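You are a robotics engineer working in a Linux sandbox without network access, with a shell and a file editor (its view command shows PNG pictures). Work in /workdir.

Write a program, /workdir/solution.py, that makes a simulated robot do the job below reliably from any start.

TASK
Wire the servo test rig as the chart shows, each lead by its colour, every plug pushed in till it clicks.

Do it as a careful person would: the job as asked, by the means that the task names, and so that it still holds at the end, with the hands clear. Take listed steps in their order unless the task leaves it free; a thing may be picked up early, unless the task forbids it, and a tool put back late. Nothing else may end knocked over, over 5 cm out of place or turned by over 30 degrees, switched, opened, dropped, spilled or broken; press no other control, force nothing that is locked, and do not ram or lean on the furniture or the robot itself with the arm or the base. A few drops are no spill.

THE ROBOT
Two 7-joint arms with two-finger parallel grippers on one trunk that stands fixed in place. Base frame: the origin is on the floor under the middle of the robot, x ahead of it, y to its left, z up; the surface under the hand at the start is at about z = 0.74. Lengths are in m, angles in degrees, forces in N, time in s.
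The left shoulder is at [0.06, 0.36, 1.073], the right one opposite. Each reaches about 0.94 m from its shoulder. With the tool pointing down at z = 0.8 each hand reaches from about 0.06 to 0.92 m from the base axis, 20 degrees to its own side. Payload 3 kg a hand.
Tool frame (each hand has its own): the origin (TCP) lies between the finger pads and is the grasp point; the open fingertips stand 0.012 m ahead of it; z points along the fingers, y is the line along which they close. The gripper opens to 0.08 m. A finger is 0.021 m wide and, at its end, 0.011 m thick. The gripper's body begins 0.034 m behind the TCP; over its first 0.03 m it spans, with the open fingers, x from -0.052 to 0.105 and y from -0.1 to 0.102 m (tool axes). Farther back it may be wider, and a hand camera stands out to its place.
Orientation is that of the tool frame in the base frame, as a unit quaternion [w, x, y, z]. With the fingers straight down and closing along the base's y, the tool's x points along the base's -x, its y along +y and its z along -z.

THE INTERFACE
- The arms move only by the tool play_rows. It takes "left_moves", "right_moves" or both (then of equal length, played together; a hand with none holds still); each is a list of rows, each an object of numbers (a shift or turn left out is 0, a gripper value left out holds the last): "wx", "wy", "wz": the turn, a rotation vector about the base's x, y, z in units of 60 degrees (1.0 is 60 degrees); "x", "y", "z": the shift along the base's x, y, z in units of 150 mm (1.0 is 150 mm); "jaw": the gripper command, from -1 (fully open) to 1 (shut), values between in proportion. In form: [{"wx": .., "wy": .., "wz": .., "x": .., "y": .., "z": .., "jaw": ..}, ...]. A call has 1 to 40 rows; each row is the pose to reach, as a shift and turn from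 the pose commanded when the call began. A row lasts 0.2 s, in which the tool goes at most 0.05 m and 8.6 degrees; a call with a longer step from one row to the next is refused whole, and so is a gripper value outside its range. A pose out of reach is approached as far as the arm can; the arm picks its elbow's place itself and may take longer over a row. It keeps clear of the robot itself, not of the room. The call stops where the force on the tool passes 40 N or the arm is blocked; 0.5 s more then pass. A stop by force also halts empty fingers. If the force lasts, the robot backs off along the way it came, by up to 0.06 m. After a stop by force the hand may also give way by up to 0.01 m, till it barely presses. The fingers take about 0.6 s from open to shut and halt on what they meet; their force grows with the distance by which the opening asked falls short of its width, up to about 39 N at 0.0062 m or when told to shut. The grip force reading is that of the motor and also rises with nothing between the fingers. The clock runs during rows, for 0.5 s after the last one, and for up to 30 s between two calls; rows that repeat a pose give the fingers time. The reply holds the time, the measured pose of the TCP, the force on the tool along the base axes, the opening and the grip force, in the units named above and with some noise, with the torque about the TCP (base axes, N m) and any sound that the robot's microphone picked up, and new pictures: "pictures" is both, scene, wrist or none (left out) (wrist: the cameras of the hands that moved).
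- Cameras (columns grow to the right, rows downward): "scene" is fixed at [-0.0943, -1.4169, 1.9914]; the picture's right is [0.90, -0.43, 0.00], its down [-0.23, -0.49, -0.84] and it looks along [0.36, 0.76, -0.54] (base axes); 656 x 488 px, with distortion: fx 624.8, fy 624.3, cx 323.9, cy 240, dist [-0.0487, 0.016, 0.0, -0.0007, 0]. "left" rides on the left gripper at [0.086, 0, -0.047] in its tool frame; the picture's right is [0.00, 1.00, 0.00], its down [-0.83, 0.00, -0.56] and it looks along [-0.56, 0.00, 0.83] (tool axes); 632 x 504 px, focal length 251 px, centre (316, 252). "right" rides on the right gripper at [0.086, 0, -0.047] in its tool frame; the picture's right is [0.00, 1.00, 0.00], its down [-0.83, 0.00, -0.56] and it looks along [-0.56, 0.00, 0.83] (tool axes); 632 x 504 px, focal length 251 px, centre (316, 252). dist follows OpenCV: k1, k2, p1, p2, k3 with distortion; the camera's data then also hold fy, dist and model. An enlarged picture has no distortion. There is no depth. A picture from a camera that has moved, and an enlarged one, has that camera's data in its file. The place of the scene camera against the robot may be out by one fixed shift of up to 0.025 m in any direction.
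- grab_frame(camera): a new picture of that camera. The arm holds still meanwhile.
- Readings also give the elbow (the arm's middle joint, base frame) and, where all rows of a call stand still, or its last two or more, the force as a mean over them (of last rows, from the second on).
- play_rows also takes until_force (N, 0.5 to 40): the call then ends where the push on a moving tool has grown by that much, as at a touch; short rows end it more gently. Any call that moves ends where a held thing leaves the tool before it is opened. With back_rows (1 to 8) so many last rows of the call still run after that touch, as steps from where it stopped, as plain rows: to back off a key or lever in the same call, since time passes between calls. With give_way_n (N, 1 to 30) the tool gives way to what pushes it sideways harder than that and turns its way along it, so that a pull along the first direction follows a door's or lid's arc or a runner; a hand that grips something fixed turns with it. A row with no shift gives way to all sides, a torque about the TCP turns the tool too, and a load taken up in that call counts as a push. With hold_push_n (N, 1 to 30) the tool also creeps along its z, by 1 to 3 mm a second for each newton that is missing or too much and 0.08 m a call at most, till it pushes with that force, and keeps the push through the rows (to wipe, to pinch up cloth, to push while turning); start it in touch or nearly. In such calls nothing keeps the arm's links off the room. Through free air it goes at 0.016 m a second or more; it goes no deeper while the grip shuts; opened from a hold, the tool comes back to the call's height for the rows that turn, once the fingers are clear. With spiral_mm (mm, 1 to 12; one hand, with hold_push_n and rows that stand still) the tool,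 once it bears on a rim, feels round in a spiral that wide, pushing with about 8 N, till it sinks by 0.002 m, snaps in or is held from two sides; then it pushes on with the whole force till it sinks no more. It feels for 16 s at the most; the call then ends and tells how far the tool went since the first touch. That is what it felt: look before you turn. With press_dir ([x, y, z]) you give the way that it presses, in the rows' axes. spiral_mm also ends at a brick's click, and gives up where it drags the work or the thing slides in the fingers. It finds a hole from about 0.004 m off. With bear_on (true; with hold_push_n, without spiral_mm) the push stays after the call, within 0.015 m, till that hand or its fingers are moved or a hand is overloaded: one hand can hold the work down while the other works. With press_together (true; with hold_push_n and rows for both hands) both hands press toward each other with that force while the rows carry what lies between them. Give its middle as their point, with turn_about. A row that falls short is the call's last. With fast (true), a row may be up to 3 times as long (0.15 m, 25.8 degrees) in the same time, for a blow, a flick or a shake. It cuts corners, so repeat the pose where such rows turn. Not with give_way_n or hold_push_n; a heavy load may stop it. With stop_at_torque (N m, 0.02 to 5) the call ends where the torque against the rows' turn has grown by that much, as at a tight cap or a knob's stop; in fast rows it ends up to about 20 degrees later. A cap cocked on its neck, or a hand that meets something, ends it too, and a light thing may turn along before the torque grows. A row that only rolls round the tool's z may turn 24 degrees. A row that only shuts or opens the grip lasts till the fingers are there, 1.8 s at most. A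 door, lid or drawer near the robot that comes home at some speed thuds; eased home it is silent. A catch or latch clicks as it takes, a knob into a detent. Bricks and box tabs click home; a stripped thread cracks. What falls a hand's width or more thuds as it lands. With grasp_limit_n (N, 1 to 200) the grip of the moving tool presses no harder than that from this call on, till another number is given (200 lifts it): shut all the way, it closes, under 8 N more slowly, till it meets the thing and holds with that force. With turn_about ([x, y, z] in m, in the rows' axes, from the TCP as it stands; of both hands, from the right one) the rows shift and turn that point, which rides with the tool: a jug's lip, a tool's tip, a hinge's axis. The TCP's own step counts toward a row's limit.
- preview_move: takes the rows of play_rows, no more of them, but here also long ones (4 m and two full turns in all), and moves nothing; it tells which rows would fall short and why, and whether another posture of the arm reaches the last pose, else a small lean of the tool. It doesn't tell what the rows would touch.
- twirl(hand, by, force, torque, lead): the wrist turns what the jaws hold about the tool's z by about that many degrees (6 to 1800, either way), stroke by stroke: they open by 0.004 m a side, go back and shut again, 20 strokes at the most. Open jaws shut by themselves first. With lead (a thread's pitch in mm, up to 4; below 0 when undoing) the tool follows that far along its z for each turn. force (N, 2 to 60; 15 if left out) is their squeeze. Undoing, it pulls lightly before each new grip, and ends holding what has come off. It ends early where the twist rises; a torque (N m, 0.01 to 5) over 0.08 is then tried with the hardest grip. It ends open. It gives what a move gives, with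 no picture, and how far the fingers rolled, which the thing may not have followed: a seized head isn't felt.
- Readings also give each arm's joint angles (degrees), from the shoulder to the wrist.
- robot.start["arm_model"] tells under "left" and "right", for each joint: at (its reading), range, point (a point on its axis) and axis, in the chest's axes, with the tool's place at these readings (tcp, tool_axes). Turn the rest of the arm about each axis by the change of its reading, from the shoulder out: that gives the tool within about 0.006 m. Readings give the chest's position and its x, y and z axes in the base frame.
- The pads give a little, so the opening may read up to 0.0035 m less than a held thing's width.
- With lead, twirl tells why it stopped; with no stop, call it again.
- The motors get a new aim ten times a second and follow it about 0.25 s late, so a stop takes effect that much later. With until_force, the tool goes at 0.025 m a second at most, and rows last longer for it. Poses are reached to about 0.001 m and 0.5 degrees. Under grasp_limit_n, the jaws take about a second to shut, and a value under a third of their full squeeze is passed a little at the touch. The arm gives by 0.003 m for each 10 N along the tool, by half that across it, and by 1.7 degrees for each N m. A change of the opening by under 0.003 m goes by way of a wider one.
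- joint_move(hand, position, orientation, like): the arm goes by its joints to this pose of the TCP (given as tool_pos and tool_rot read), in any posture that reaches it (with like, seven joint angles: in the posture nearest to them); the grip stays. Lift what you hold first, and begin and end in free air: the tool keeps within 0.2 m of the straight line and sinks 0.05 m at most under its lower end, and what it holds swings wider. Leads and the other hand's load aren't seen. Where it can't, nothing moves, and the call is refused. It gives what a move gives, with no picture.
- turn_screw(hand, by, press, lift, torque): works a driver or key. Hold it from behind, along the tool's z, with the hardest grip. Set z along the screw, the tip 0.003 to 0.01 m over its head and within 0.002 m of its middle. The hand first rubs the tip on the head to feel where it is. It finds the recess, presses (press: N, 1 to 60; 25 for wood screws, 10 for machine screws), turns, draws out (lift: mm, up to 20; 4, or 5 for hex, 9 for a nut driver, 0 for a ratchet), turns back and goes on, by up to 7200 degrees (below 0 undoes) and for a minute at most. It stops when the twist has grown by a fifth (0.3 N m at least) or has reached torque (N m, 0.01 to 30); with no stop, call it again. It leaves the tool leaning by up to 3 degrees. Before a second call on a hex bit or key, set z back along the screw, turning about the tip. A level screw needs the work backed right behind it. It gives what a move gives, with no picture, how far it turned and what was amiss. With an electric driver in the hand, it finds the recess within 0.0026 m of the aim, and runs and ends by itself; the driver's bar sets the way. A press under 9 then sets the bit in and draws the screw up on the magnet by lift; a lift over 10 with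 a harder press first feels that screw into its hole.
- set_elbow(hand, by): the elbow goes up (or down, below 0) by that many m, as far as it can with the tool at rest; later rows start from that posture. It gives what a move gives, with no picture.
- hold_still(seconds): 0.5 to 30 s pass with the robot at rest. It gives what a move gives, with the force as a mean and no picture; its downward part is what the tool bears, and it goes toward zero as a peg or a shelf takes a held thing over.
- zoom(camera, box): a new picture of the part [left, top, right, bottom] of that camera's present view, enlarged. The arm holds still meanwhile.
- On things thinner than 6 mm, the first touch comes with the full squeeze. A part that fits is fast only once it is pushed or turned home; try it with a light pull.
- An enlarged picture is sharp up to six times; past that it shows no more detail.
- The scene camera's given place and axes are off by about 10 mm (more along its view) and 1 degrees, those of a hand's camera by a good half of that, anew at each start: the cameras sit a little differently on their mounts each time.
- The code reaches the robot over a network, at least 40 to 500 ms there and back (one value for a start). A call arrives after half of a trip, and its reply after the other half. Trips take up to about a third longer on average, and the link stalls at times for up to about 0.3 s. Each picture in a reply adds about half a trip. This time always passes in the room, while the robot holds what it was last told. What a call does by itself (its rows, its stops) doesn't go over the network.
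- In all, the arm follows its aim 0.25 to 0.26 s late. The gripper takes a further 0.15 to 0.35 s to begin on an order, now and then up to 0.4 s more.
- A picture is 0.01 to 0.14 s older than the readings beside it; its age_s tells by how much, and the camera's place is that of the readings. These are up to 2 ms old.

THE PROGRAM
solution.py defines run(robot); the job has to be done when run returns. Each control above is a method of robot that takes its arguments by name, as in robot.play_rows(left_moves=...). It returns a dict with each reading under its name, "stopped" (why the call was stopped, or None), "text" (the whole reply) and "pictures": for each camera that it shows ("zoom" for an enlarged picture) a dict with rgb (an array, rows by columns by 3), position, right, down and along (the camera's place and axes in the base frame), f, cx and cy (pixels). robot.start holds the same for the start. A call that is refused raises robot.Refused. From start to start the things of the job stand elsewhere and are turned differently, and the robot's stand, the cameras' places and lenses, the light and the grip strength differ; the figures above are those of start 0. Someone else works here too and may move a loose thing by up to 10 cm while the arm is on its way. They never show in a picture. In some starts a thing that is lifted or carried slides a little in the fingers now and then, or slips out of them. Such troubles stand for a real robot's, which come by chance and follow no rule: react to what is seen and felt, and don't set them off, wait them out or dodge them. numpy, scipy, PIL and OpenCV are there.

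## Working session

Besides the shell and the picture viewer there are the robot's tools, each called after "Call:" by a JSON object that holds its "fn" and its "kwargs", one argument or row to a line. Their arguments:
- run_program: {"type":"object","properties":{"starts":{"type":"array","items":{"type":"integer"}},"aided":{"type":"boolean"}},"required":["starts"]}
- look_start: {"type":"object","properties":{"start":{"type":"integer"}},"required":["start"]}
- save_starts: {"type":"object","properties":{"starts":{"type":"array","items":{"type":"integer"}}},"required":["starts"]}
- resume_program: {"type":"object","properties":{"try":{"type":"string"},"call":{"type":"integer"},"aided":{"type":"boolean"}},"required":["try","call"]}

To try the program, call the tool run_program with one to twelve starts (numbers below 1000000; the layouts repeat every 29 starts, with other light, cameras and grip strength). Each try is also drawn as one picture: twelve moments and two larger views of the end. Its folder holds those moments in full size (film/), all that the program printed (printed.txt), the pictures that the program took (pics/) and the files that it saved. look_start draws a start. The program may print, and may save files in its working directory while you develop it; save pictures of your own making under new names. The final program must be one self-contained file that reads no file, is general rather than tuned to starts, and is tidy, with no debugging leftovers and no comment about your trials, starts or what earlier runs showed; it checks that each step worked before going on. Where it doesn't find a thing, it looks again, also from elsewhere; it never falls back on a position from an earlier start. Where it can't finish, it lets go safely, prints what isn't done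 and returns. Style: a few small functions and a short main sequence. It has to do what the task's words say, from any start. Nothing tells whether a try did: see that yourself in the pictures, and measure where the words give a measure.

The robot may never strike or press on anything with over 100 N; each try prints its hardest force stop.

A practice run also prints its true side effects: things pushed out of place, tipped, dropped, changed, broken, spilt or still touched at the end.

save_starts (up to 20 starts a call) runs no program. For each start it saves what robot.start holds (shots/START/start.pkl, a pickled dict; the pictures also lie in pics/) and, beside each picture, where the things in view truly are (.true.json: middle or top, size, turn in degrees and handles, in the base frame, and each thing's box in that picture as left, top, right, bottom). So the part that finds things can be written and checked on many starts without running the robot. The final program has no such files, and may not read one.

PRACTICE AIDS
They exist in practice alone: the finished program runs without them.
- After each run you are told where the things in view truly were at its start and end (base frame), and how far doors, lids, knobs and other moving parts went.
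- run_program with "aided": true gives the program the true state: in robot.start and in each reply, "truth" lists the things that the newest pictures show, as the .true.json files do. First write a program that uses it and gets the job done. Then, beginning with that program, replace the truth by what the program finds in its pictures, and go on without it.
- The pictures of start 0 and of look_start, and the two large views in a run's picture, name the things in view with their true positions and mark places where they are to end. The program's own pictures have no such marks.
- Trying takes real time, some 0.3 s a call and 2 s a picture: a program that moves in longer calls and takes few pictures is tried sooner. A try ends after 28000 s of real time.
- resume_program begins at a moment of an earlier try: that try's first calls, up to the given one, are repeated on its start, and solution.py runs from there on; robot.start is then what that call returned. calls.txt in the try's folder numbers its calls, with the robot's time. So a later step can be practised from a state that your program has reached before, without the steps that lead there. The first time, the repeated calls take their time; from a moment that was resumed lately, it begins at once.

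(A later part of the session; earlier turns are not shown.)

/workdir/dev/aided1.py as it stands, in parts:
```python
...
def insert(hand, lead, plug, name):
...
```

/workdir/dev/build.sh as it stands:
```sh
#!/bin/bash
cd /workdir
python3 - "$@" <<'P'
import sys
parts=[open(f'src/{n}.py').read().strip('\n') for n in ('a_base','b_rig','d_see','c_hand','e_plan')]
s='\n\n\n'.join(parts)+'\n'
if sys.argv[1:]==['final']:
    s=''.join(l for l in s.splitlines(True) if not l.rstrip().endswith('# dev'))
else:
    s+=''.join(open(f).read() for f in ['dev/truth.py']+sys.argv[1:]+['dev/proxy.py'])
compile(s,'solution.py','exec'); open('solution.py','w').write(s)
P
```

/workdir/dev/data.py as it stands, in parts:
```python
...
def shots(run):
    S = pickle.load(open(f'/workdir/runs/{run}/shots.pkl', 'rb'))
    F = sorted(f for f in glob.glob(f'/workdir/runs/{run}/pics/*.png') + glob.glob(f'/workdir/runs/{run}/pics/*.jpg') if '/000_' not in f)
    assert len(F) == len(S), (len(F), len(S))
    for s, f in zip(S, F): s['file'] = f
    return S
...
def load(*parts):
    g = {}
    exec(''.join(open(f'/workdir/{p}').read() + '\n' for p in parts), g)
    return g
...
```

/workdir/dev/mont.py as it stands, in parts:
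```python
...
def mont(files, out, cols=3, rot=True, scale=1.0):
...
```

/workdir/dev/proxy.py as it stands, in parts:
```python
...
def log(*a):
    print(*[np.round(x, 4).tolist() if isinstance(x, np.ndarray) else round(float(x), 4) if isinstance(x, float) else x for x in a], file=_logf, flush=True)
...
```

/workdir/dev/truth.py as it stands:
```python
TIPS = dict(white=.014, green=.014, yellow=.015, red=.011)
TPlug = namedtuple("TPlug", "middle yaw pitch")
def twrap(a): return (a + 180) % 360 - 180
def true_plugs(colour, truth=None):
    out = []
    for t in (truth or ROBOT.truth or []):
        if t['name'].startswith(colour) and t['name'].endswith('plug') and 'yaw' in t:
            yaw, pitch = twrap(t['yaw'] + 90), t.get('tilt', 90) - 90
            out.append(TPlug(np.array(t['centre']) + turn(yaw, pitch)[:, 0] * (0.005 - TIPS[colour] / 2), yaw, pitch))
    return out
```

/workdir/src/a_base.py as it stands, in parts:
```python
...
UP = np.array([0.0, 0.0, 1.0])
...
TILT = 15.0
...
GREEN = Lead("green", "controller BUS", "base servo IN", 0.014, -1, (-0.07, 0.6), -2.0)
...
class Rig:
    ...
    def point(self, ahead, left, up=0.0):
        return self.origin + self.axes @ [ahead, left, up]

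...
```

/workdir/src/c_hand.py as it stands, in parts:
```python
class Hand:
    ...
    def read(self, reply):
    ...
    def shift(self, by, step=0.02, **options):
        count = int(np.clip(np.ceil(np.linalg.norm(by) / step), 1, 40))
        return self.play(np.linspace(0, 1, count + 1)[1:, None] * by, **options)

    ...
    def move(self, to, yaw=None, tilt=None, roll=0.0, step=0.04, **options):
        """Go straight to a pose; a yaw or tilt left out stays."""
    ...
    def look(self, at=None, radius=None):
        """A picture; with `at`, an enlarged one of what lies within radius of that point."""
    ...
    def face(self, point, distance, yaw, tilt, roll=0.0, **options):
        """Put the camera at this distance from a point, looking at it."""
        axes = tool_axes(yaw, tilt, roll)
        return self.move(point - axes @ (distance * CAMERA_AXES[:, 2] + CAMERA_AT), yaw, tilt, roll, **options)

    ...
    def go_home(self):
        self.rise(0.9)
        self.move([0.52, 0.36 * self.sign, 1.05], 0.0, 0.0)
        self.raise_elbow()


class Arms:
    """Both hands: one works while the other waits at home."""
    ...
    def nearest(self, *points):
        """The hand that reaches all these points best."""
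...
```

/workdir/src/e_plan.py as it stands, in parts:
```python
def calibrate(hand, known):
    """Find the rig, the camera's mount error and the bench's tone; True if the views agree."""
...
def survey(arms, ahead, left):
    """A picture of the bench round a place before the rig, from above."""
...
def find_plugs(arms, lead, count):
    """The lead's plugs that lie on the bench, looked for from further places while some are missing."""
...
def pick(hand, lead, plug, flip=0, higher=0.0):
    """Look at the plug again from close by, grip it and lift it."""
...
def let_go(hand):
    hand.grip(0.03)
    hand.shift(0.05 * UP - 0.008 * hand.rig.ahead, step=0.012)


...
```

Call:
{"fn": "run_program", "kwargs": {
  "starts": [62,64,65,68,69,72,76,78,79,80,81,82]
}}

```text
start 62: the program ran to its end; ended at 553 s after 302 calls; force stops 0; side effects: none; picture: runs/012_start62/film.png
truly, at the start (base frame, m): yellow stop lead middle [0.605, 0.154, 0.743]; yellow stop plug middle [0.709, 0.149, 0.747], turned -107.0 degrees; yellow stop plug middle [0.694, 0.099, 0.747], turned -107.0 degrees; red power lead middle [0.564, 0.227, 0.743]; red power plug middle [0.665, 0.249, 0.747], turned -93.0 degrees; red power plug middle [0.663, 0.197, 0.747], turned -93.0 degrees; green bus lead middle [0.53, -0.153, 0.743]; green bus plug middle [0.619, -0.099, 0.747], turned -73.0 degrees; green bus plug middle [0.634, -0.148, 0.747], turned -73.0 degrees; white bus lead middle [0.556, -0.002, 0.743]; white bus plug middle [0.661, 0.006, 0.747], turned -100.0 degrees; white bus plug middle [0.652, -0.046, 0.747], turned -100.0 degrees; green trial ball middle [0.715, -0.395, 0.758], turned 90.0 degrees
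truly, at the end (base frame, m): yellow stop lead middle [0.664, 0.197, 0.762]; yellow stop plug middle [0.753, 0.285, 0.782], turned -90.0 degrees; yellow stop plug middle [0.753, 0.113, 0.782], turned -90.0 degrees; red power lead middle [0.658, 0.13, 0.763]; red power plug middle [0.751, 0.195, 0.782], turned -90.0 degrees; red power plug middle [0.751, 0.065, 0.782], turned -90.0 degrees; green bus lead middle [0.663, -0.073, 0.765]; green bus plug middle [0.752, 0.017, 0.782], turned -90.0 degrees; green bus plug middle [0.752, -0.163, 0.782], turned -90.0 degrees; white bus lead middle [0.66, -0.129, 0.763]; white bus plug middle [0.753, -0.053, 0.782], turned -90.0 degrees; white bus plug middle [0.752, -0.207, 0.782], turned -90.0 degrees; orange jaw middle [0.566, -0.486, 0.748], turned 120.0 degrees; white jaw middle [0.628, -0.487, 0.748], turned 120.0 degrees; green trial ball middle [0.715, -0.395, 0.758], turned 90.0 degrees; red trial ball middle [0.715, -0.445, 0.758], turned 90.0 degrees

start 64: the program ran to its end; ended at 480 s after 301 calls; force stops 0; side effects: none; picture: runs/012_start64/film.png
truly, at the start (base frame, m): yellow stop lead middle [0.572, 0.176, 0.743]; yellow stop plug middle [0.669, 0.215, 0.747], turned -82.0 degrees; yellow stop plug middle [0.676, 0.164, 0.747], turned -82.0 degrees; red power lead middle [0.615, 0.334, 0.743]; red power plug middle [0.707, 0.379, 0.747], turned -79.0 degrees; red power plug middle [0.718, 0.328, 0.747], turned -79.0 degrees; green bus lead middle [0.598, -0.06, 0.743]; green bus plug middle [0.7, -0.082, 0.747], turned -116.0 degrees; green bus plug middle [0.677, -0.128, 0.747], turned -116.0 degrees; white bus lead middle [0.601, 0.037, 0.743]; white bus plug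 middle [0.705, 0.029, 0.747], turned -109.0 degrees; white bus plug middle [0.689, -0.02, 0.747], turned -109.0 degrees; green trial ball middle [0.715, -0.345, 0.758], turned 90.0 degrees; orange jaw middle [0.567, -0.436, 0.748], turned 120.0 degrees; red trial ball middle [0.715, -0.395, 0.758], turned 90.0 degrees; nut pack middle [0.915, 0.505, 0.757], turned -92.0 degrees
truly, at the end (base frame, m): yellow stop lead middle [0.663, 0.248, 0.762]; yellow stop plug middle [0.753, 0.335, 0.782], turned -90.0 degrees; yellow stop plug middle [0.753, 0.163, 0.782], turned -90.0 degrees; red power lead middle [0.658, 0.18, 0.763]; red power plug middle [0.751, 0.245, 0.782], turned -90.0 degrees; red power plug middle [0.751, 0.115, 0.782], turned -90.0 degrees; green bus lead middle [0.663, -0.022, 0.765]; green bus plug middle [0.752, 0.067, 0.782], turned -90.0 degrees; green bus plug middle [0.753, -0.113, 0.782], turned -90.0 degrees; white bus lead middle [0.66, -0.079, 0.763]; white bus plug middle [0.752, -0.003, 0.782], turned -90.0 degrees; white bus plug middle [0.753, -0.157, 0.782], turned -90.0 degrees; orange jaw middle [0.567, -0.436, 0.748], turned 120.0 degrees; white jaw middle [0.628, -0.437, 0.748], turned 120.0 degrees; green trial ball middle [0.715, -0.345, 0.758], turned 90.0 degrees; red trial ball middle [0.715, -0.395, 0.758], turned 90.0 degrees

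start 65: the program ran to its end; ended at 509 s after 318 calls; force stops 0; side effects: none; picture: runs/012_start65/film.png
truly, at the start (base frame, m): yellow stop lead middle [0.614, 0.108, 0.743]; yellow stop plug middle [0.716, 0.132, 0.747], turned -91.0 degrees; yellow stop plug middle [0.714, 0.08, 0.747], turned -91.0 degrees; red power lead middle [0.532, 0.231, 0.743]; red power plug middle [0.635, 0.234, 0.747], turned -103.0 degrees; red power plug middle [0.623, 0.183, 0.747], turned -103.0 degrees; green bus lead middle [0.619, -0.12, 0.743]; green bus plug middle [0.718, -0.087, 0.747], turned -86.0 degrees; green bus plug middle [0.722, -0.139, 0.747], turned -86.0 degrees; white bus lead middle [0.558, 0.024, 0.743]; white bus plug middle [0.661, 0.043, 0.747], turned -94.0 degrees; white bus plug middle [0.657, -0.009, 0.747], turned -94.0 degrees; green trial ball middle [0.715, -0.395, 0.758], turned 90.0 degrees
truly, at the end (base frame, m): yellow stop lead middle [0.664, 0.198, 0.762]; yellow stop plug middle [0.753, 0.285, 0.782], turned -90.0 degrees; yellow stop plug middle [0.753, 0.113, 0.782], turned -90.0 degrees; red power lead middle [0.657, 0.129, 0.763]; red power plug middle [0.751, 0.195, 0.782], turned -90.0 degrees; red power plug middle [0.751, 0.065, 0.782], turned -90.0 degrees; green bus lead middle [0.663, -0.073, 0.765]; green bus plug middle [0.752, 0.017, 0.782], turned -90.0 degrees; green bus plug middle [0.753, -0.163, 0.782], turned -90.0 degrees; white bus lead middle [0.66, -0.129, 0.763]; white bus plug middle [0.752, -0.053, 0.782], turned -90.0 degrees; white bus plug middle [0.753, -0.207, 0.782], turned -90.0 degrees; orange jaw middle [0.566, -0.486, 0.748], turned 120.0 degrees; white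 jaw middle [0.628, -0.487, 0.748], turned 120.0 degrees; green trial ball middle [0.715, -0.395, 0.758], turned 90.0 degrees; red trial ball middle [0.715, -0.445, 0.758], turned 90.0 degrees

start 68: the program ran to its end; ended at 503 s after 297 calls; force stops 0; side effects: none; picture: runs/012_start68/film.png
truly, at the start (base frame, m): yellow stop lead middle [0.59, 0.173, 0.743]; yellow stop plug middle [0.693, 0.155, 0.747], turned -115.0 degrees; yellow stop plug middle [0.672, 0.108, 0.747], turned -115.0 degrees; red power lead middle [0.569, 0.303, 0.743]; red power plug middle [0.671, 0.294, 0.747], turned -110.0 degrees; red power plug middle [0.653, 0.245, 0.747], turned -110.0 degrees; green bus lead middle [0.533, -0.059, 0.743]; green bus plug middle [0.633, -0.091, 0.747], turned -122.0 degrees; green bus plug middle [0.605, -0.135, 0.747], turned -122.0 degrees; white bus lead middle [0.583, 0.033, 0.743]; white bus plug middle [0.683, 0.061, 0.747], turned -88.0 degrees; white bus plug middle [0.684, 0.009, 0.747], turned -88.0 degrees; green trial ball middle [0.715, -0.395, 0.758], turned 90.0 degrees; red trial ball middle [0.715, -0.445, 0.758], turned 90.0 degrees; orange jaw middle [0.567, -0.486, 0.748], turned 120.0 degrees
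truly, at the end (base frame, m): yellow stop lead middle [0.663, 0.198, 0.762]; yellow stop plug middle [0.753, 0.285, 0.782], turned -90.0 degrees; yellow stop plug middle [0.752, 0.113, 0.782], turned -90.0 degrees; red power lead middle [0.657, 0.13, 0.763]; red power plug middle [0.751, 0.195, 0.782], turned -90.0 degrees; red power plug middle [0.751, 0.065, 0.782], turned -90.0 degrees; green bus lead middle [0.663, -0.072, 0.765]; green bus plug middle [0.752, 0.017, 0.781], turned -90.0 degrees; green bus plug middle [0.753, -0.163, 0.782], turned -90.0 degrees; white bus lead middle [0.66, -0.129, 0.763]; white bus plug middle [0.753, -0.053, 0.782], turned -90.0 degrees; white bus plug middle [0.753, -0.207, 0.782], turned -90.0 degrees; orange jaw middle [0.567, -0.486, 0.748], turned 120.0 degrees; white jaw middle [0.628, -0.487, 0.748], turned 120.0 degrees; green trial ball middle [0.715, -0.395, 0.758], turned 90.0 degrees; red trial ball middle [0.715, -0.445, 0.758], turned 90.0 degrees

start 69: the program ran to its end; ended at 460 s after 306 calls; force stops 0; side effects: none; picture: runs/012_start69/film.png
truly, at the start (base frame, m): yellow stop lead middle [0.563, 0.066, 0.743]; yellow stop plug middle [0.664, 0.095, 0.747], turned -88.0 degrees; yellow stop plug middle [0.665, 0.043, 0.747], turned -88.0 degrees; red power lead middle [0.542, 0.281, 0.743]; red power plug middle [0.641, 0.251, 0.747], turned -122.0 degrees; red power plug middle [0.613, 0.206, 0.747], turned -122.0 degrees; green bus lead middle [0.587, -0.219, 0.743]; green bus plug middle [0.679, -0.17, 0.747], turned -76.0 degrees; green bus plug middle [0.691, -0.22, 0.747], turned -76.0 degrees; white bus lead middle [0.583, -0.079, 0.743]; white bus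 plug middle [0.68, -0.042, 0.747], turned -83.0 degrees; white bus plug middle [0.686, -0.093, 0.747], turned -83.0 degrees; green trial ball middle [0.715, -0.395, 0.758], turned 90.0 degrees; red trial ball middle [0.715, -0.445, 0.758], turned 90.0 degrees; white jaw middle [0.628, -0.487, 0.748], turned 120.0 degrees; orange jaw middle [0.567, -0.486, 0.748], turned 120.0 degrees
truly, at the end (base frame, m): yellow stop lead middle [0.664, 0.198, 0.762]; yellow stop plug middle [0.753, 0.285, 0.782], turned -90.0 degrees; yellow stop plug middle [0.753, 0.113, 0.782], turned -90.0 degrees; red power lead middle [0.657, 0.13, 0.763]; red power plug middle [0.751, 0.195, 0.782], turned -90.0 degrees; red power plug middle [0.751, 0.065, 0.782], turned -90.0 degrees; green bus lead middle [0.663, -0.073, 0.766]; green bus plug middle [0.753, 0.017, 0.782], turned -90.0 degrees; green bus plug middle [0.753, -0.163, 0.782], turned -90.0 degrees; white bus lead middle [0.66, -0.129, 0.763]; white bus plug middle [0.752, -0.053, 0.782], turned -90.0 degrees; white bus plug middle [0.752, -0.207, 0.782], turned -90.0 degrees; orange jaw middle [0.567, -0.486, 0.748], turned 120.0 degrees; white jaw middle [0.628, -0.487, 0.748], turned 120.0 degrees; green trial ball middle [0.715, -0.395, 0.758], turned 90.0 degrees; red trial ball middle [0.715, -0.445, 0.758], turned 90.0 degrees

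start 72: the program ran to its end; ended at 472 s after 300 calls; force stops 0; side effects: none; picture: runs/012_start72/film.png
truly, at the start (base frame, m): yellow stop lead middle [0.56, 0.162, 0.743]; yellow stop plug middle [0.665, 0.159, 0.747], turned -107.0 degrees; yellow stop plug middle [0.65, 0.109, 0.747], turned -107.0 degrees; red power lead middle [0.546, 0.242, 0.743]; red power plug middle [0.638, 0.287, 0.747], turned -79.0 degrees; red power plug middle [0.648, 0.236, 0.747], turned -79.0 degrees; green bus lead middle [0.595, -0.131, 0.743]; green bus plug middle [0.697, -0.155, 0.747], turned -117.0 degrees; green bus plug middle [0.673, -0.201, 0.747], turned -117.0 degrees; white bus lead middle [0.598, -0.029, 0.743]; white bus plug middle [0.679, 0.037, 0.747], turned -65.0 degrees; white bus plug middle [0.701, -0.01, 0.747], turned -65.0 degrees; green trial ball middle [0.715, -0.395, 0.758], turned 90.0 degrees; orange jaw middle [0.566, -0.486, 0.748], turned 120.0 degrees; red trial ball middle [0.715, -0.445, 0.758], turned 90.0 degrees; white jaw middle [0.628, -0.487, 0.748], turned 120.0 degrees
truly, at the end (base frame, m): yellow stop lead middle [0.664, 0.197, 0.762]; yellow stop plug middle [0.753, 0.285, 0.782], turned -90.0 degrees; yellow stop plug middle [0.753, 0.113, 0.782], turned -90.0 degrees; red power lead middle [0.658, 0.129, 0.763]; red power plug middle [0.751, 0.195, 0.782], turned -90.0 degrees; red power plug middle [0.751, 0.065, 0.782], turned -90.0 degrees; green bus lead middle [0.663, -0.072, 0.765]; green bus plug middle [0.753, 0.017, 0.782], turned -90.0 degrees; green bus plug middle [0.753, -0.163, 0.782], turned -90.0 degrees; white bus lead middle [0.66, -0.129, 0.763]; white bus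 plug middle [0.753, -0.053, 0.782], turned -90.0 degrees; white bus plug middle [0.752, -0.207, 0.782], turned -90.0 degrees; orange jaw middle [0.566, -0.486, 0.748], turned 120.0 degrees; white jaw middle [0.628, -0.487, 0.748], turned 120.0 degrees; green trial ball middle [0.715, -0.395, 0.758], turned 90.0 degrees; red trial ball middle [0.715, -0.445, 0.758], turned 90.0 degrees

start 76: the program ran to its end; ended at 448 s after 305 calls; force stops 0; side effects: none; picture: runs/012_start76/film.png
truly, at the start (base frame, m): yellow stop lead middle [0.599, 0.095, 0.743]; yellow stop plug middle [0.681, 0.16, 0.747], turned -66.0 degrees; yellow stop plug middle [0.702, 0.112, 0.747], turned -66.0 degrees; red power lead middle [0.579, 0.314, 0.743]; red power plug middle [0.681, 0.298, 0.747], turned -114.0 degrees; red power plug middle [0.66, 0.25, 0.747], turned -114.0 degrees; green bus lead middle [0.569, -0.163, 0.743]; green bus plug middle [0.661, -0.113, 0.747], turned -76.0 degrees; green bus plug middle [0.674, -0.163, 0.747], turned -75.0 degrees; white bus lead middle [0.588, 0.008, 0.743]; white bus plug middle [0.692, 0.0, 0.747], turned -108.0 degrees; white bus plug middle [0.676, -0.049, 0.747], turned -108.0 degrees; green trial ball middle [0.715, -0.395, 0.758], turned 90.0 degrees; red trial ball middle [0.715, -0.445, 0.758], turned 90.0 degrees; orange jaw middle [0.567, -0.486, 0.748], turned 120.0 degrees; white jaw middle [0.628, -0.487, 0.748], turned 120.0 degrees
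truly, at the end (base frame, m): yellow stop lead middle [0.663, 0.198, 0.762]; yellow stop plug middle [0.753, 0.285, 0.782], turned -89.0 degrees; yellow stop plug middle [0.753, 0.113, 0.782], turned -90.0 degrees; red power lead middle [0.657, 0.13, 0.762]; red power plug middle [0.751, 0.195, 0.782], turned -90.0 degrees; red power plug middle [0.75, 0.065, 0.781], turned -90.0 degrees; green bus lead middle [0.663, -0.073, 0.765]; green bus plug middle [0.753, 0.017, 0.782], turned -90.0 degrees; green bus plug middle [0.753, -0.163, 0.782], turned -90.0 degrees; white bus lead middle [0.66, -0.129, 0.763]; white bus plug middle [0.752, -0.053, 0.782], turned -90.0 degrees; white bus plug middle [0.753, -0.207, 0.782], turned -90.0 degrees; orange jaw middle [0.567, -0.486, 0.748], turned 120.0 degrees; white jaw middle [0.628, -0.487, 0.748], turned 120.0 degrees; green trial ball middle [0.715, -0.395, 0.758], turned 90.0 degrees; red trial ball middle [0.715, -0.445, 0.758], turned 90.0 degrees

start 78: the program ran to its end; ended at 525 s after 296 calls; force stops 0; side effects: none; picture: runs/012_start78/film.png
truly, at the start (base frame, m): yellow stop lead middle [0.578, 0.111, 0.743]; yellow stop plug middle [0.683, 0.128, 0.747], turned -91.0 degrees; yellow stop plug middle [0.676, 0.089, 0.747], turned -90.0 degrees; red power lead middle [0.618, 0.258, 0.743]; red power plug middle [0.714, 0.294, 0.747], turned -84.0 degrees; red power plug middle [0.72, 0.242, 0.747], turned -84.0 degrees; green bus lead middle [0.503, -0.087, 0.743]; green bus plug middle [0.607, -0.095, 0.747], turned -109.0 degrees; green bus plug middle [0.59, -0.144, 0.747], turned -109.0 degrees; white bus lead middle [0.604, 0.03, 0.743]; white bus plug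 middle [0.708, 0.007, 0.747], turned -114.0 degrees; white bus plug middle [0.681, -0.037, 0.747], turned -117.0 degrees; green trial ball middle [0.715, -0.395, 0.758], turned 90.0 degrees
truly, at the end (base frame, m): yellow stop lead middle [0.664, 0.198, 0.762]; yellow stop plug middle [0.753, 0.285, 0.782], turned -90.0 degrees; yellow stop plug middle [0.753, 0.113, 0.782], turned -90.0 degrees; red power lead middle [0.657, 0.13, 0.762]; red power plug middle [0.751, 0.195, 0.782], turned -90.0 degrees; red power plug middle [0.751, 0.065, 0.782], turned -90.0 degrees; green bus lead middle [0.663, -0.072, 0.766]; green bus plug middle [0.753, 0.017, 0.782], turned -90.0 degrees; green bus plug middle [0.753, -0.163, 0.782], turned -90.0 degrees; white bus lead middle [0.66, -0.129, 0.763]; white bus plug middle [0.753, -0.053, 0.782], turned -90.0 degrees; white bus plug middle [0.753, -0.207, 0.782], turned -90.0 degrees; orange jaw middle [0.567, -0.486, 0.748], turned 120.0 degrees; white jaw middle [0.628, -0.487, 0.748], turned 120.0 degrees; green trial ball middle [0.715, -0.395, 0.758], turned 90.0 degrees; red trial ball middle [0.715, -0.445, 0.758], turned 90.0 degrees

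start 79: the program ran to its end; ended at 514 s after 309 calls; force stops 0; side effects: none; picture: runs/012_start79/film.png
truly, at the start (base frame, m): yellow stop lead middle [0.578, 0.162, 0.743]; yellow stop plug middle [0.681, 0.149, 0.747], turned -112.0 degrees; yellow stop plug middle [0.662, 0.101, 0.747], turned -112.0 degrees; red power lead middle [0.573, 0.301, 0.743]; red power plug middle [0.675, 0.284, 0.747], turned -115.0 degrees; red power plug middle [0.653, 0.236, 0.747], turned -115.0 degrees; green bus lead middle [0.545, -0.062, 0.743]; green bus plug middle [0.649, -0.077, 0.747], turned -113.0 degrees; green bus plug middle [0.629, -0.125, 0.747], turned -112.0 degrees; white bus lead middle [0.62, 0.022, 0.743]; white bus plug middle [0.722, 0.046, 0.747], turned -91.0 degrees; white bus plug middle [0.721, -0.006, 0.747], turned -91.0 degrees; green trial ball middle [0.715, -0.345, 0.758], turned 90.0 degrees; red trial ball middle [0.715, -0.395, 0.758], turned 90.0 degrees; white jaw middle [0.628, -0.437, 0.748], turned 120.0 degrees; orange jaw middle [0.566, -0.436, 0.748], turned 120.0 degrees
truly, at the end (base frame, m): yellow stop lead middle [0.664, 0.248, 0.762]; yellow stop plug middle [0.753, 0.335, 0.782], turned -90.0 degrees; yellow stop plug middle [0.753, 0.163, 0.782], turned -90.0 degrees; red power lead middle [0.657, 0.18, 0.763]; red power plug middle [0.751, 0.245, 0.782], turned -90.0 degrees; red power plug middle [0.751, 0.115, 0.782], turned -90.0 degrees; green bus lead middle [0.663, -0.023, 0.766]; green bus plug middle [0.752, 0.067, 0.782], turned -90.0 degrees; green bus plug middle [0.752, -0.113, 0.782], turned -90.0 degrees; white bus lead middle [0.66, -0.079, 0.763]; white bus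 plug middle [0.752, -0.003, 0.782], turned -90.0 degrees; white bus plug middle [0.752, -0.157, 0.782], turned -90.0 degrees; orange jaw middle [0.566, -0.436, 0.748], turned 120.0 degrees; white jaw middle [0.628, -0.437, 0.748], turned 120.0 degrees; green trial ball middle [0.715, -0.345, 0.758], turned 90.0 degrees; red trial ball middle [0.715, -0.395, 0.758], turned 90.0 degrees

start 80: the program ran to its end; ended at 517 s after 307 calls; force stops 0; side effects: none; picture: runs/012_start80/film.png
truly, at the start (base frame, m): yellow stop lead middle [0.596, 0.187, 0.743]; yellow stop plug middle [0.703, 0.18, 0.747], turned -104.0 degrees; yellow stop plug middle [0.683, 0.134, 0.747], turned -109.0 degrees; red power lead middle [0.599, 0.273, 0.743]; red power plug middle [0.688, 0.325, 0.747], turned -74.0 degrees; red power plug middle [0.701, 0.275, 0.747], turned -75.0 degrees; green bus lead middle [0.611, -0.171, 0.743]; green bus plug middle [0.7, -0.117, 0.747], turned -73.0 degrees; green bus plug middle [0.716, -0.167, 0.747], turned -73.0 degrees; white bus lead middle [0.556, 0.076, 0.743]; white bus plug middle [0.656, 0.047, 0.747], turned -120.0 degrees; white bus plug middle [0.63, 0.002, 0.747], turned -120.0 degrees; green trial ball middle [0.715, -0.395, 0.758], turned 90.0 degrees; red trial ball middle [0.715, -0.445, 0.758], turned 90.0 degrees
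truly, at the end (base frame, m): yellow stop lead middle [0.664, 0.198, 0.762]; yellow stop plug middle [0.753, 0.285, 0.782], turned -90.0 degrees; yellow stop plug middle [0.753, 0.113, 0.782], turned -90.0 degrees; red power lead middle [0.658, 0.13, 0.763]; red power plug middle [0.751, 0.195, 0.782], turned -90.0 degrees; red power plug middle [0.751, 0.065, 0.782], turned -90.0 degrees; green bus lead middle [0.663, -0.073, 0.765]; green bus plug middle [0.752, 0.017, 0.782], turned -90.0 degrees; green bus plug middle [0.753, -0.163, 0.782], turned -90.0 degrees; white bus lead middle [0.66, -0.13, 0.763]; white bus plug middle [0.752, -0.053, 0.782], turned -90.0 degrees; white bus plug middle [0.752, -0.207, 0.783], turned -90.0 degrees; orange jaw middle [0.566, -0.486, 0.748], turned 120.0 degrees; white jaw middle [0.628, -0.487, 0.748], turned 120.0 degrees; green trial ball middle [0.715, -0.395, 0.758], turned 90.0 degrees; red trial ball middle [0.715, -0.445, 0.758], turned 90.0 degrees

start 81: the program ran to its end; ended at 516 s after 305 calls; force stops 0; side effects: none; picture: runs/012_start81/film.png
truly, at the start (base frame, m): yellow stop lead middle [0.541, 0.137, 0.743]; yellow stop plug middle [0.644, 0.158, 0.747], turned -93.0 degrees; yellow stop plug middle [0.641, 0.106, 0.747], turned -93.0 degrees; red power lead middle [0.555, 0.355, 0.743]; red power plug middle [0.656, 0.338, 0.747], turned -115.0 degrees; red power plug middle [0.634, 0.29, 0.747], turned -115.0 degrees; green bus lead middle [0.601, -0.188, 0.743]; green bus plug middle [0.677, -0.116, 0.747], turned -60.0 degrees; green bus plug middle [0.702, -0.161, 0.747], turned -60.0 degrees; white bus lead middle [0.589, 0.044, 0.743]; white bus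 plug middle [0.692, 0.062, 0.747], turned -94.0 degrees; white bus plug middle [0.688, 0.01, 0.747], turned -94.0 degrees; green trial ball middle [0.715, -0.345, 0.758], turned 90.0 degrees; red trial ball middle [0.715, -0.395, 0.758], turned 90.0 degrees; orange jaw middle [0.567, -0.436, 0.748], turned 120.0 degrees; white jaw middle [0.628, -0.437, 0.748], turned 120.0 degrees
truly, at the end (base frame, m): yellow stop lead middle [0.663, 0.248, 0.762]; yellow stop plug middle [0.753, 0.335, 0.782], turned -90.0 degrees; yellow stop plug middle [0.753, 0.163, 0.782], turned -90.0 degrees; red power lead middle [0.657, 0.18, 0.762]; red power plug middle [0.75, 0.245, 0.781], turned -90.0 degrees; red power plug middle [0.751, 0.115, 0.782], turned -90.0 degrees; green bus lead middle [0.663, -0.022, 0.765]; green bus plug middle [0.752, 0.067, 0.782], turned -90.0 degrees; green bus plug middle [0.753, -0.112, 0.782], turned -90.0 degrees; white bus lead middle [0.66, -0.079, 0.762]; white bus plug middle [0.753, -0.003, 0.782], turned -90.0 degrees; white bus plug middle [0.753, -0.157, 0.782], turned -90.0 degrees; orange jaw middle [0.567, -0.436, 0.748], turned 120.0 degrees; white jaw middle [0.628, -0.437, 0.748], turned 120.0 degrees; green trial ball middle [0.715, -0.345, 0.758], turned 90.0 degrees; red trial ball middle [0.715, -0.395, 0.758], turned 90.0 degrees

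start 82: the program ran to its end; ended at 494 s after 305 calls; force stops 0; side effects: none; picture: runs/012_start82/film.png
truly, at the start (base frame, m): yellow stop lead middle [0.61, 0.1, 0.743]; yellow stop plug middle [0.711, 0.13, 0.747], turned -88.0 degrees; yellow stop plug middle [0.713, 0.078, 0.747], turned -88.0 degrees; red power lead middle [0.582, 0.225, 0.743]; red power plug middle [0.663, 0.289, 0.747], turned -67.0 degrees; red power plug middle [0.684, 0.241, 0.747], turned -67.0 degrees; green bus lead middle [0.526, -0.147, 0.743]; green bus plug middle [0.623, -0.108, 0.747], turned -82.0 degrees; green bus plug middle [0.63, -0.16, 0.747], turned -82.0 degrees; white bus lead middle [0.566, -0.037, 0.743]; white bus plug middle [0.647, 0.03, 0.747], turned -64.0 degrees; white bus plug middle [0.669, -0.017, 0.747], turned -64.0 degrees; green trial ball middle [0.715, -0.395, 0.758], turned 90.0 degrees; red trial ball middle [0.715, -0.445, 0.758], turned 90.0 degrees; white jaw middle [0.628, -0.487, 0.748], turned 120.0 degrees; orange jaw middle [0.567, -0.486, 0.748], turned 120.0 degrees
truly, at the end (base frame, m): yellow stop lead middle [0.664, 0.198, 0.762]; yellow stop plug middle [0.753, 0.285, 0.782], turned -90.0 degrees; yellow stop plug middle [0.753, 0.113, 0.782], turned -90.0 degrees; red power lead middle [0.657, 0.129, 0.761]; red power plug middle [0.75, 0.195, 0.781], turned -90.0 degrees; red power plug middle [0.751, 0.065, 0.782], turned -90.0 degrees; green bus lead middle [0.663, -0.072, 0.766]; green bus plug middle [0.753, 0.017, 0.782], turned -90.0 degrees; green bus plug middle [0.753, -0.162, 0.782], turned -90.0 degrees; white bus lead middle [0.66, -0.129, 0.763]; white bus plug middle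 [0.752, -0.053, 0.782], turned -89.0 degrees; white bus plug middle [0.753, -0.207, 0.782], turned -90.0 degrees; orange jaw middle [0.567, -0.486, 0.748], turned 120.0 degrees; white jaw middle [0.628, -0.487, 0.748], turned 120.0 degrees; green trial ball middle [0.715, -0.395, 0.758], turned 90.0 degrees; red trial ball middle [0.715, -0.445, 0.758], turned 90.0 degrees
```

```bash
cd /workdir; cat > dev/an.py <<'E'
import sys, re, glob
for d in sorted(glob.glob(f'/workdir/runs/{sys.argv[1]}_start*'), key=lambda d:int(d.split('start')[1])):
    L=open(d+'/log.txt').read().splitlines()
    c=lambda k:sum(l.strip().startswith(k) for l in L)
    print(d.split('/')[-1], 'find',c('find'),'grasp',c('grasp'),'held',c('held'),'push',c('push'),'calib',c('calib'), L[-1][:70])
    for l in L:
        s=l.strip(); bad=s.startswith(('!','close','again','cable','no cable','note'))
        if s.startswith('push') and 'False' in s: bad=True
        if s.startswith('grasp') and ('False' in s or not .0145<float(s.split()[-1])<.016): bad=True
        if s.startswith('held'):
            t=s.replace('[',' ').replace(']',' ').replace(',',' ').split()
            bad='None' in s or float(t[3])<.9 or not 13<float(t[5])<18.5 or not 0<float(t[6])<.008 or not -.0105<float(t[8])<-.0058
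        if bad: print('     ',s[:150])
E
python3 dev/an.py 012; cat runs/012_*/printed.txt | head
```

```text
012_start62 find 14 grasp 14 held 8 push 8 calib 2 real time 749 calls 302 pictures 62 elbow 0.4011
012_start64 find 14 grasp 14 held 8 push 8 calib 2 real time 681 calls 301 pictures 62 elbow 0.4234
012_start65 find 15 grasp 15 held 9 push 8 calib 2 real time 732 calls 318 pictures 66 elbow 0.3928
      held 214 right 1.0 0.0152 6.9975 [0.0022, -0.0005, -0.0151]
      held 233 right 0.9957 0.0152 12.3988 [0.0034, -0.0005, -0.0087]
012_start68 find 14 grasp 14 held 8 push 8 calib 2 real time 716 calls 297 pictures 62 elbow 0.3893
      grasp 68 right [0.6786, 0.0093, 0.7589] yaw 1.7947 ok True [0.0003, -0.0001, 0.0011] width 0.0144
      held 215 right 1.0 0.0147 12.2266 [0.0027, -0.0001, -0.009]
012_start69 find 14 grasp 14 held 8 push 8 calib 2 real time 673 calls 306 pictures 62 elbow 0.3901
012_start72 find 14 grasp 14 held 8 push 8 calib 2 real time 685 calls 300 pictures 62 elbow 0.4103
      held 172 right 0.7453 0.015 17.131 [0.0016, -0.0003, -0.008]
012_start76 find 14 grasp 14 held 8 push 8 calib 2 real time 660 calls 305 pictures 62 elbow 0.3889
      held 154 left 0.9971 0.015 12.1899 [0.0018, -0.0, -0.0074]
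012_start78 find 14 grasp 14 held 8 push 8 calib 2 real time 719 calls 296 pictures 62 elbow 0.3992
012_start79 find 14 grasp 14 held 8 push 8 calib 2 real time 706 calls 309 pictures 62 elbow 0.4183
      grasp 84 left [0.6481, 0.2382, 0.7591] yaw -24.6741 ok True [-0.0005, 0.0018, 0.0011] width 0.0145
012_start80 find 14 grasp 14 held 8 push 8 calib 2 real time 738 calls 307 pictures 62 elbow 0.4081
      held 178 right 0.9829 0.0149 15.0646 [0.0052, -0.0003, -0.0107]
      held 200 right 0.9606 0.0153 13.7194 [0.0086, -0.0001, -0.0097]
      grasp 238 right [0.5331, -0.1583, 0.7553] yaw -99.9094 ok False [0.0005, 0.0003, -0.0008] width 0.015
012_start81 find 14 grasp 14 held 8 push 8 calib 2 real time 717 calls 305 pictures 62 elbow 0.41
012_start82 find 14 grasp 14 held 8 push 8 calib 2 real time 714 calls 305 pictures 62 elbow 0.409
```

```bash
cd /workdir; cat > dev/moved.py <<'E'
import sys, re, glob, json, numpy as np, ast
exec(open('/workdir/src/a_base.py').read()); exec(open('/workdir/dev/truth.py').read())
for d in sorted(glob.glob(f'/workdir/runs/{sys.argv[1]}_start*'), key=lambda d:int(d.split('start')[1])):
    n=int(d.split('start')[1]); T=[]
    for c in ('scene','left','right'):
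        t=json.load(open(f'/workdir/shots/{n%29}/pics/000_{c}.true.json')); T+=t if isinstance(t,list) else t.get('things',t.get('truth'))
    L=open(d+'/log.txt').read().splitlines()
    o=np.array(ast.literal_eval(re.findall(r'\[.*?\]',L[0])[1]))[:2]
    out=[]
    for col in ('green','white','red','yellow'):
        l=[l for l in L if l.startswith('find') and col in l][0]
        F=[f for f in ast.literal_eval(l[l.index('['):]) if f[0]>.8]
        tp=np.array([p.middle[:2]-o for p in true_plugs(col,T)])*1e3
        out.append((col,[int(np.linalg.norm(tp-f[1:3],axis=1).min()) for f in F]))
    print(n,out)
E
python3 dev/moved.py 012; python3 dev/moved.py 011
```

```text
62 [('green', [1, 2]), ('white', [1, 1]), ('red', [0, 0]), ('yellow', [2, 1])]
64 [('green', [1, 1]), ('white', [1, 0]), ('red', [1, 0]), ('yellow', [1, 1])]
65 [('green', [1, 2]), ('white', [1, 1]), ('red', [0, 0]), ('yellow', [1, 1])]
68 [('green', [2, 1]), ('white', [1, 1]), ('red', [0, 1]), ('yellow', [3, 2])]
69 [('green', [1, 1]), ('white', [1, 1]), ('red', [1, 1]), ('yellow', [1, 1])]
72 [('green', [1, 1]), ('white', [1, 1]), ('red', [0, 0]), ('yellow', [1, 1])]
76 [('green', [1, 1]), ('white', [0, 1, 113]), ('red', [0, 1]), ('yellow', [0, 1])]
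78 [('green', [1, 0]), ('white', [1, 1]), ('red', [0, 1]), ('yellow', [1, 0])]
79 [('green', [1, 2]), ('white', [2, 2]), ('red', [1, 1]), ('yellow', [0, 1])]
80 [('green', [1, 0]), ('white', [1, 1]), ('red', [0, 0]), ('yellow', [2, 3])]
81 [('green', [0, 1]), ('white', [1, 1]), ('red', [2, 1]), ('yellow', [0, 0])]
82 [('green', [2, 2]), ('white', [2, 2]), ('red', [1, 1]), ('yellow', [1, 2])]
29 [('green', [0, 0]), ('white', [0, 0]), ('red', [1, 1]), ('yellow', [1, 1])]
41 [('green', [0, 0]), ('white', [110, 83]), ('red', [0, 1]), ('yellow', [1, 0])]
48 [('green', [1, 1]), ('white', [0, 0]), ('red', [1, 2]), ('yellow', [2, 1])]
103 [('green', [0, 2]), ('white', [1, 1]), ('red', [0, 0]), ('yellow', [5, 1])]
211 [('green', [0, 1]), ('white', [1, 0]), ('red', [0, 0]), ('yellow', [1, 1])]
302 [('green', [1, 1]), ('white', [112, 85]), ('red', [1, 2]), ('yellow', [1, 1])]
```

```bash
cd /workdir; cat > dev/x1.py <<'E'
def run(robot):
    arms = Arms(robot)
    hand = arms.nearest([0.7, -0.4, 0.8]); calibrate(hand, None); rig = hand.rig
    arms.idle.rig, arms.idle.bench_tone = rig, hand.bench_tone
    plugs = sorted(find_plugs(arms, GREEN, 2), key=lambda p: -p.middle[1])
    which = int(robot.start['clock'] == 0 and robot.start['right_tool_pos'][0] * 1e4) % 1
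    log('start', robot.start['right_tool_pos'])
    plug = plugs[WHICH]
    pick(hand, GREEN, plug, 0, 0.003)
    obs = arms.idle
    obs.face(np.array([0.54, -0.1, 0.8]), 0.36, -70, 25)
    for h in (0.12, 0.2, 0.26, 0.32):
        hand.move([0.56, -0.08, rig.bench + h], 0, TILT, step=0.015)
        obs.look()
    for x, y, h in ((0.48, -0.1, 0.26), (0.46, -0.18, 0.15), (0.47, -0.30, 0.045)):
        hand.move([x, y, rig.bench + h], -60, TILT, step=0.015)
        obs.look()
    hand.shift((hand.rig.bench + 0.018 - hand.tcp[2]) * UP, until_force=5)
    let_go(hand)
    obs.go_home()
    survey(arms, -0.22, -0.2)
    hand.look(rig.point(-0.24, -0.2, -0.04), 0.16)
WHICH = 0
E
dev/build.sh dev/x1.py
```

```text
(no output)
```

Call:
{"fn": "run_program", "kwargs": {
  "starts": [12]
}}

```text
start 12: the program ran to its end; ended at 68 s after 48 calls; force stops 0; side effects: none; picture: runs/013_start12/film.png
truly, at the start (base frame, m): yellow stop lead middle [0.588, 0.145, 0.743]; yellow stop plug middle [0.693, 0.141, 0.747], turned -104.0 degrees; yellow stop plug middle [0.677, 0.091, 0.747], turned -107.0 degrees; red power lead middle [0.519, 0.175, 0.744]; red power plug middle [0.624, 0.174, 0.747], turned -104.0 degrees; red power plug middle [0.606, 0.125, 0.748], turned -105.0 degrees; green bus lead middle [0.579, -0.091, 0.745]; green bus plug middle [0.68, -0.135, 0.747], turned -124.0 degrees; green bus plug middle [0.639, -0.169, 0.747], turned -125.0 degrees; white bus lead middle [0.584, -0.037, 0.744]; white bus plug middle [0.655, 0.034, 0.747], turned -62.0 degrees; white bus plug middle [0.688, -0.008, 0.747], turned -62.0 degrees; green trial ball middle [0.715, -0.395, 0.758], turned 90.0 degrees; orange jaw middle [0.566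, -0.486, 0.748], turned 120.0 degrees; red trial ball middle [0.715, -0.445, 0.758], turned 90.0 degrees; white jaw middle [0.628, -0.487, 0.748], turned 120.0 degrees
truly, at the end (base frame, m): yellow stop lead middle [0.588, 0.145, 0.743]; yellow stop plug middle [0.693, 0.141, 0.747], turned -104.0 degrees; yellow stop plug middle [0.677, 0.091, 0.747], turned -107.0 degrees; red power lead middle [0.519, 0.175, 0.744]; red power plug middle [0.624, 0.174, 0.747], turned -104.0 degrees; red power plug middle [0.606, 0.125, 0.748], turned -105.0 degrees; green bus lead middle [0.449, -0.161, 0.747]; green bus plug middle [0.468, -0.304, 0.75], turned 14.0 degrees; green bus plug middle [0.568, -0.087, 0.749], turned 103.0 degrees; white bus lead middle [0.577, -0.053, 0.749]; white bus plug middle [0.649, 0.025, 0.747], turned -58.0 degrees; white bus plug middle [0.675, -0.02, 0.749], turned -58.0 degrees; green trial ball middle [0.715, -0.395, 0.758], turned 90.0 degrees; red trial ball middle [0.715, -0.445, 0.758], turned 90.0 degrees; orange jaw middle [0.566, -0.486, 0.748], turned 120.0 degrees; white jaw middle [0.628, -0.487, 0.748], turned 120.0 degrees
```

```bash
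cd /workdir; python3 - <<'E'
import sys; sys.path.insert(0,'dev')
from data import *; from mont import mont
S=shots('013_start12'); mont([s['file'] for s in S[-9:]],'pics/m.png',3,True,0.85)
E
```

```text
(no output)
```

View /workdir/pics/m.png

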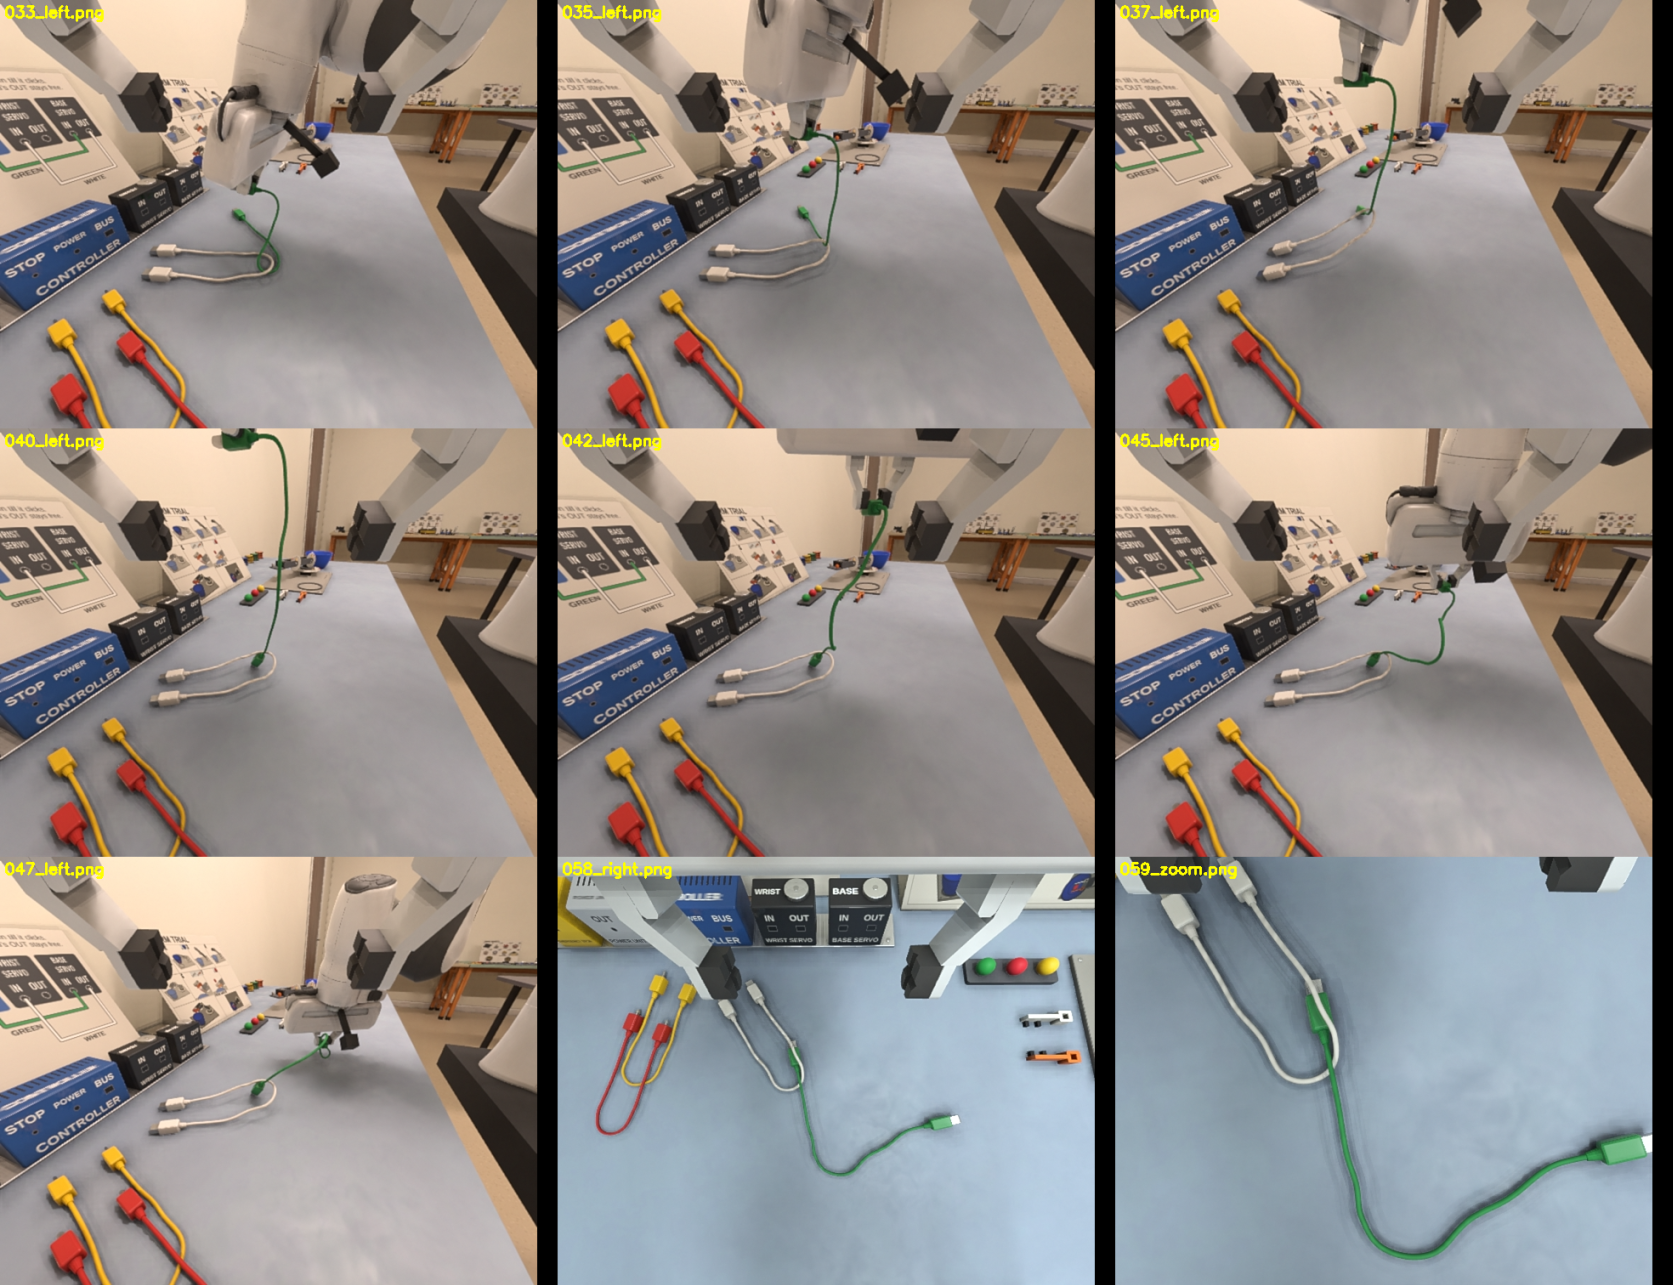

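```bash
cd /workdir; python3 - <<'E'
import sys; sys.path.insert(0,'dev')
from data import *; from mont import mont
S=shots('011_start41')
print([(s['n'],s['who'][1]) for s in S if 160<s['n']<330])
mont([s['file'] for s in S if s['n'] in (165,172,279,286,318,325)],'pics/m.png',3,True,0.8)
E
grep -c . runs/011_start302/log.txt; grep -E 'grasp|push' runs/011_start302/log.txt | sed -n 14,30p | cut -c1-130
```

```text
[(163, 'survey'), (165, 'pick'), (172, 'measure_hold'), (180, 'unseated'), (182, 'survey'), (184, 'pick'), (191, 'measure_hold'), (199, 'unseated'), (201, 'survey'), (203, 'pick'), (210, 'measure_hold'), (218, 'unseated'), (221, 'survey'), (223, 'pick'), (234, 'unseated'), (236, 'survey'), (238, 'pick'), (245, 'measure_hold'), (254, 'unseated'), (256, 'survey'), (259, 'pick'), (261, 'pick'), (275, 'unseated'), (277, 'survey'), (279, 'pick'), (286, 'measure_hold'), (293, 'measure_hold'), (300, 'measure_hold'), (313, 'unseated'), (316, 'survey'), (318, 'pick'), (325, 'measure_hold')]
240
   push 197 base servo OUT True [0.0001, 0.0003, 0.0004] 0.0148
   grasp 209 right [0.5482, -0.254, 0.7559] yaw -55.7597 ok True [-0.0008, 0.0001, 0.0002] width 0.015
   push 217 controller BUS True [-0.0007, 0.0003, 0.0001] 0.015
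   grasp 231 right [0.6774, 0.062, 0.7589] yaw -28.5823 ok True [0.0004, -0.0, 0.0001] width 0.0141
   grasp 248 right [0.5659, -0.1406, 0.7559] yaw -98.2786 ok True [0.0008, -0.0003, 0.0006] width 0.014
   push 255 base servo IN False [-0.0095, 0.0056, -0.0021] 0.0139
   push 264 base servo IN False [-0.0098, 0.005, 0.0081] 0.0139
   push 271 base servo IN False [-0.007, -0.0033, 0.0029] 0.0139
   grasp 288 right [0.57, -0.1406, 0.7559] yaw -41.0541 ok True [-0.0003, 0.0013, 0.0004] width 0.0142
   push 298 base servo IN False [-0.0102, 0.0109, 0.003] 0.0142
   push 305 base servo IN False [-0.0101, 0.0108, -0.0013] 0.0142
   push 314 base servo IN False [-0.0094, -0.0006, -0.006] 0.0142
   grasp 330 right [0.5656, -0.149, 0.7559] yaw -46.9579 ok True [-0.0009, 0.0002, 0.0002] width 0.0141
   push 338 base servo IN False [-0.0101, 0.0059, 0.0033] 0.0141
   push 344 base servo IN False [-0.0102, 0.0054, 0.007] 0.0141
   push 351 base servo IN False [-0.0098, 0.0052, -0.0001] 0.0141
   grasp 367 right [0.564, -0.1535, 0.7559] yaw -55.1981 ok True [0.0005, -0.0002, -0.0005] width 0.0138
```

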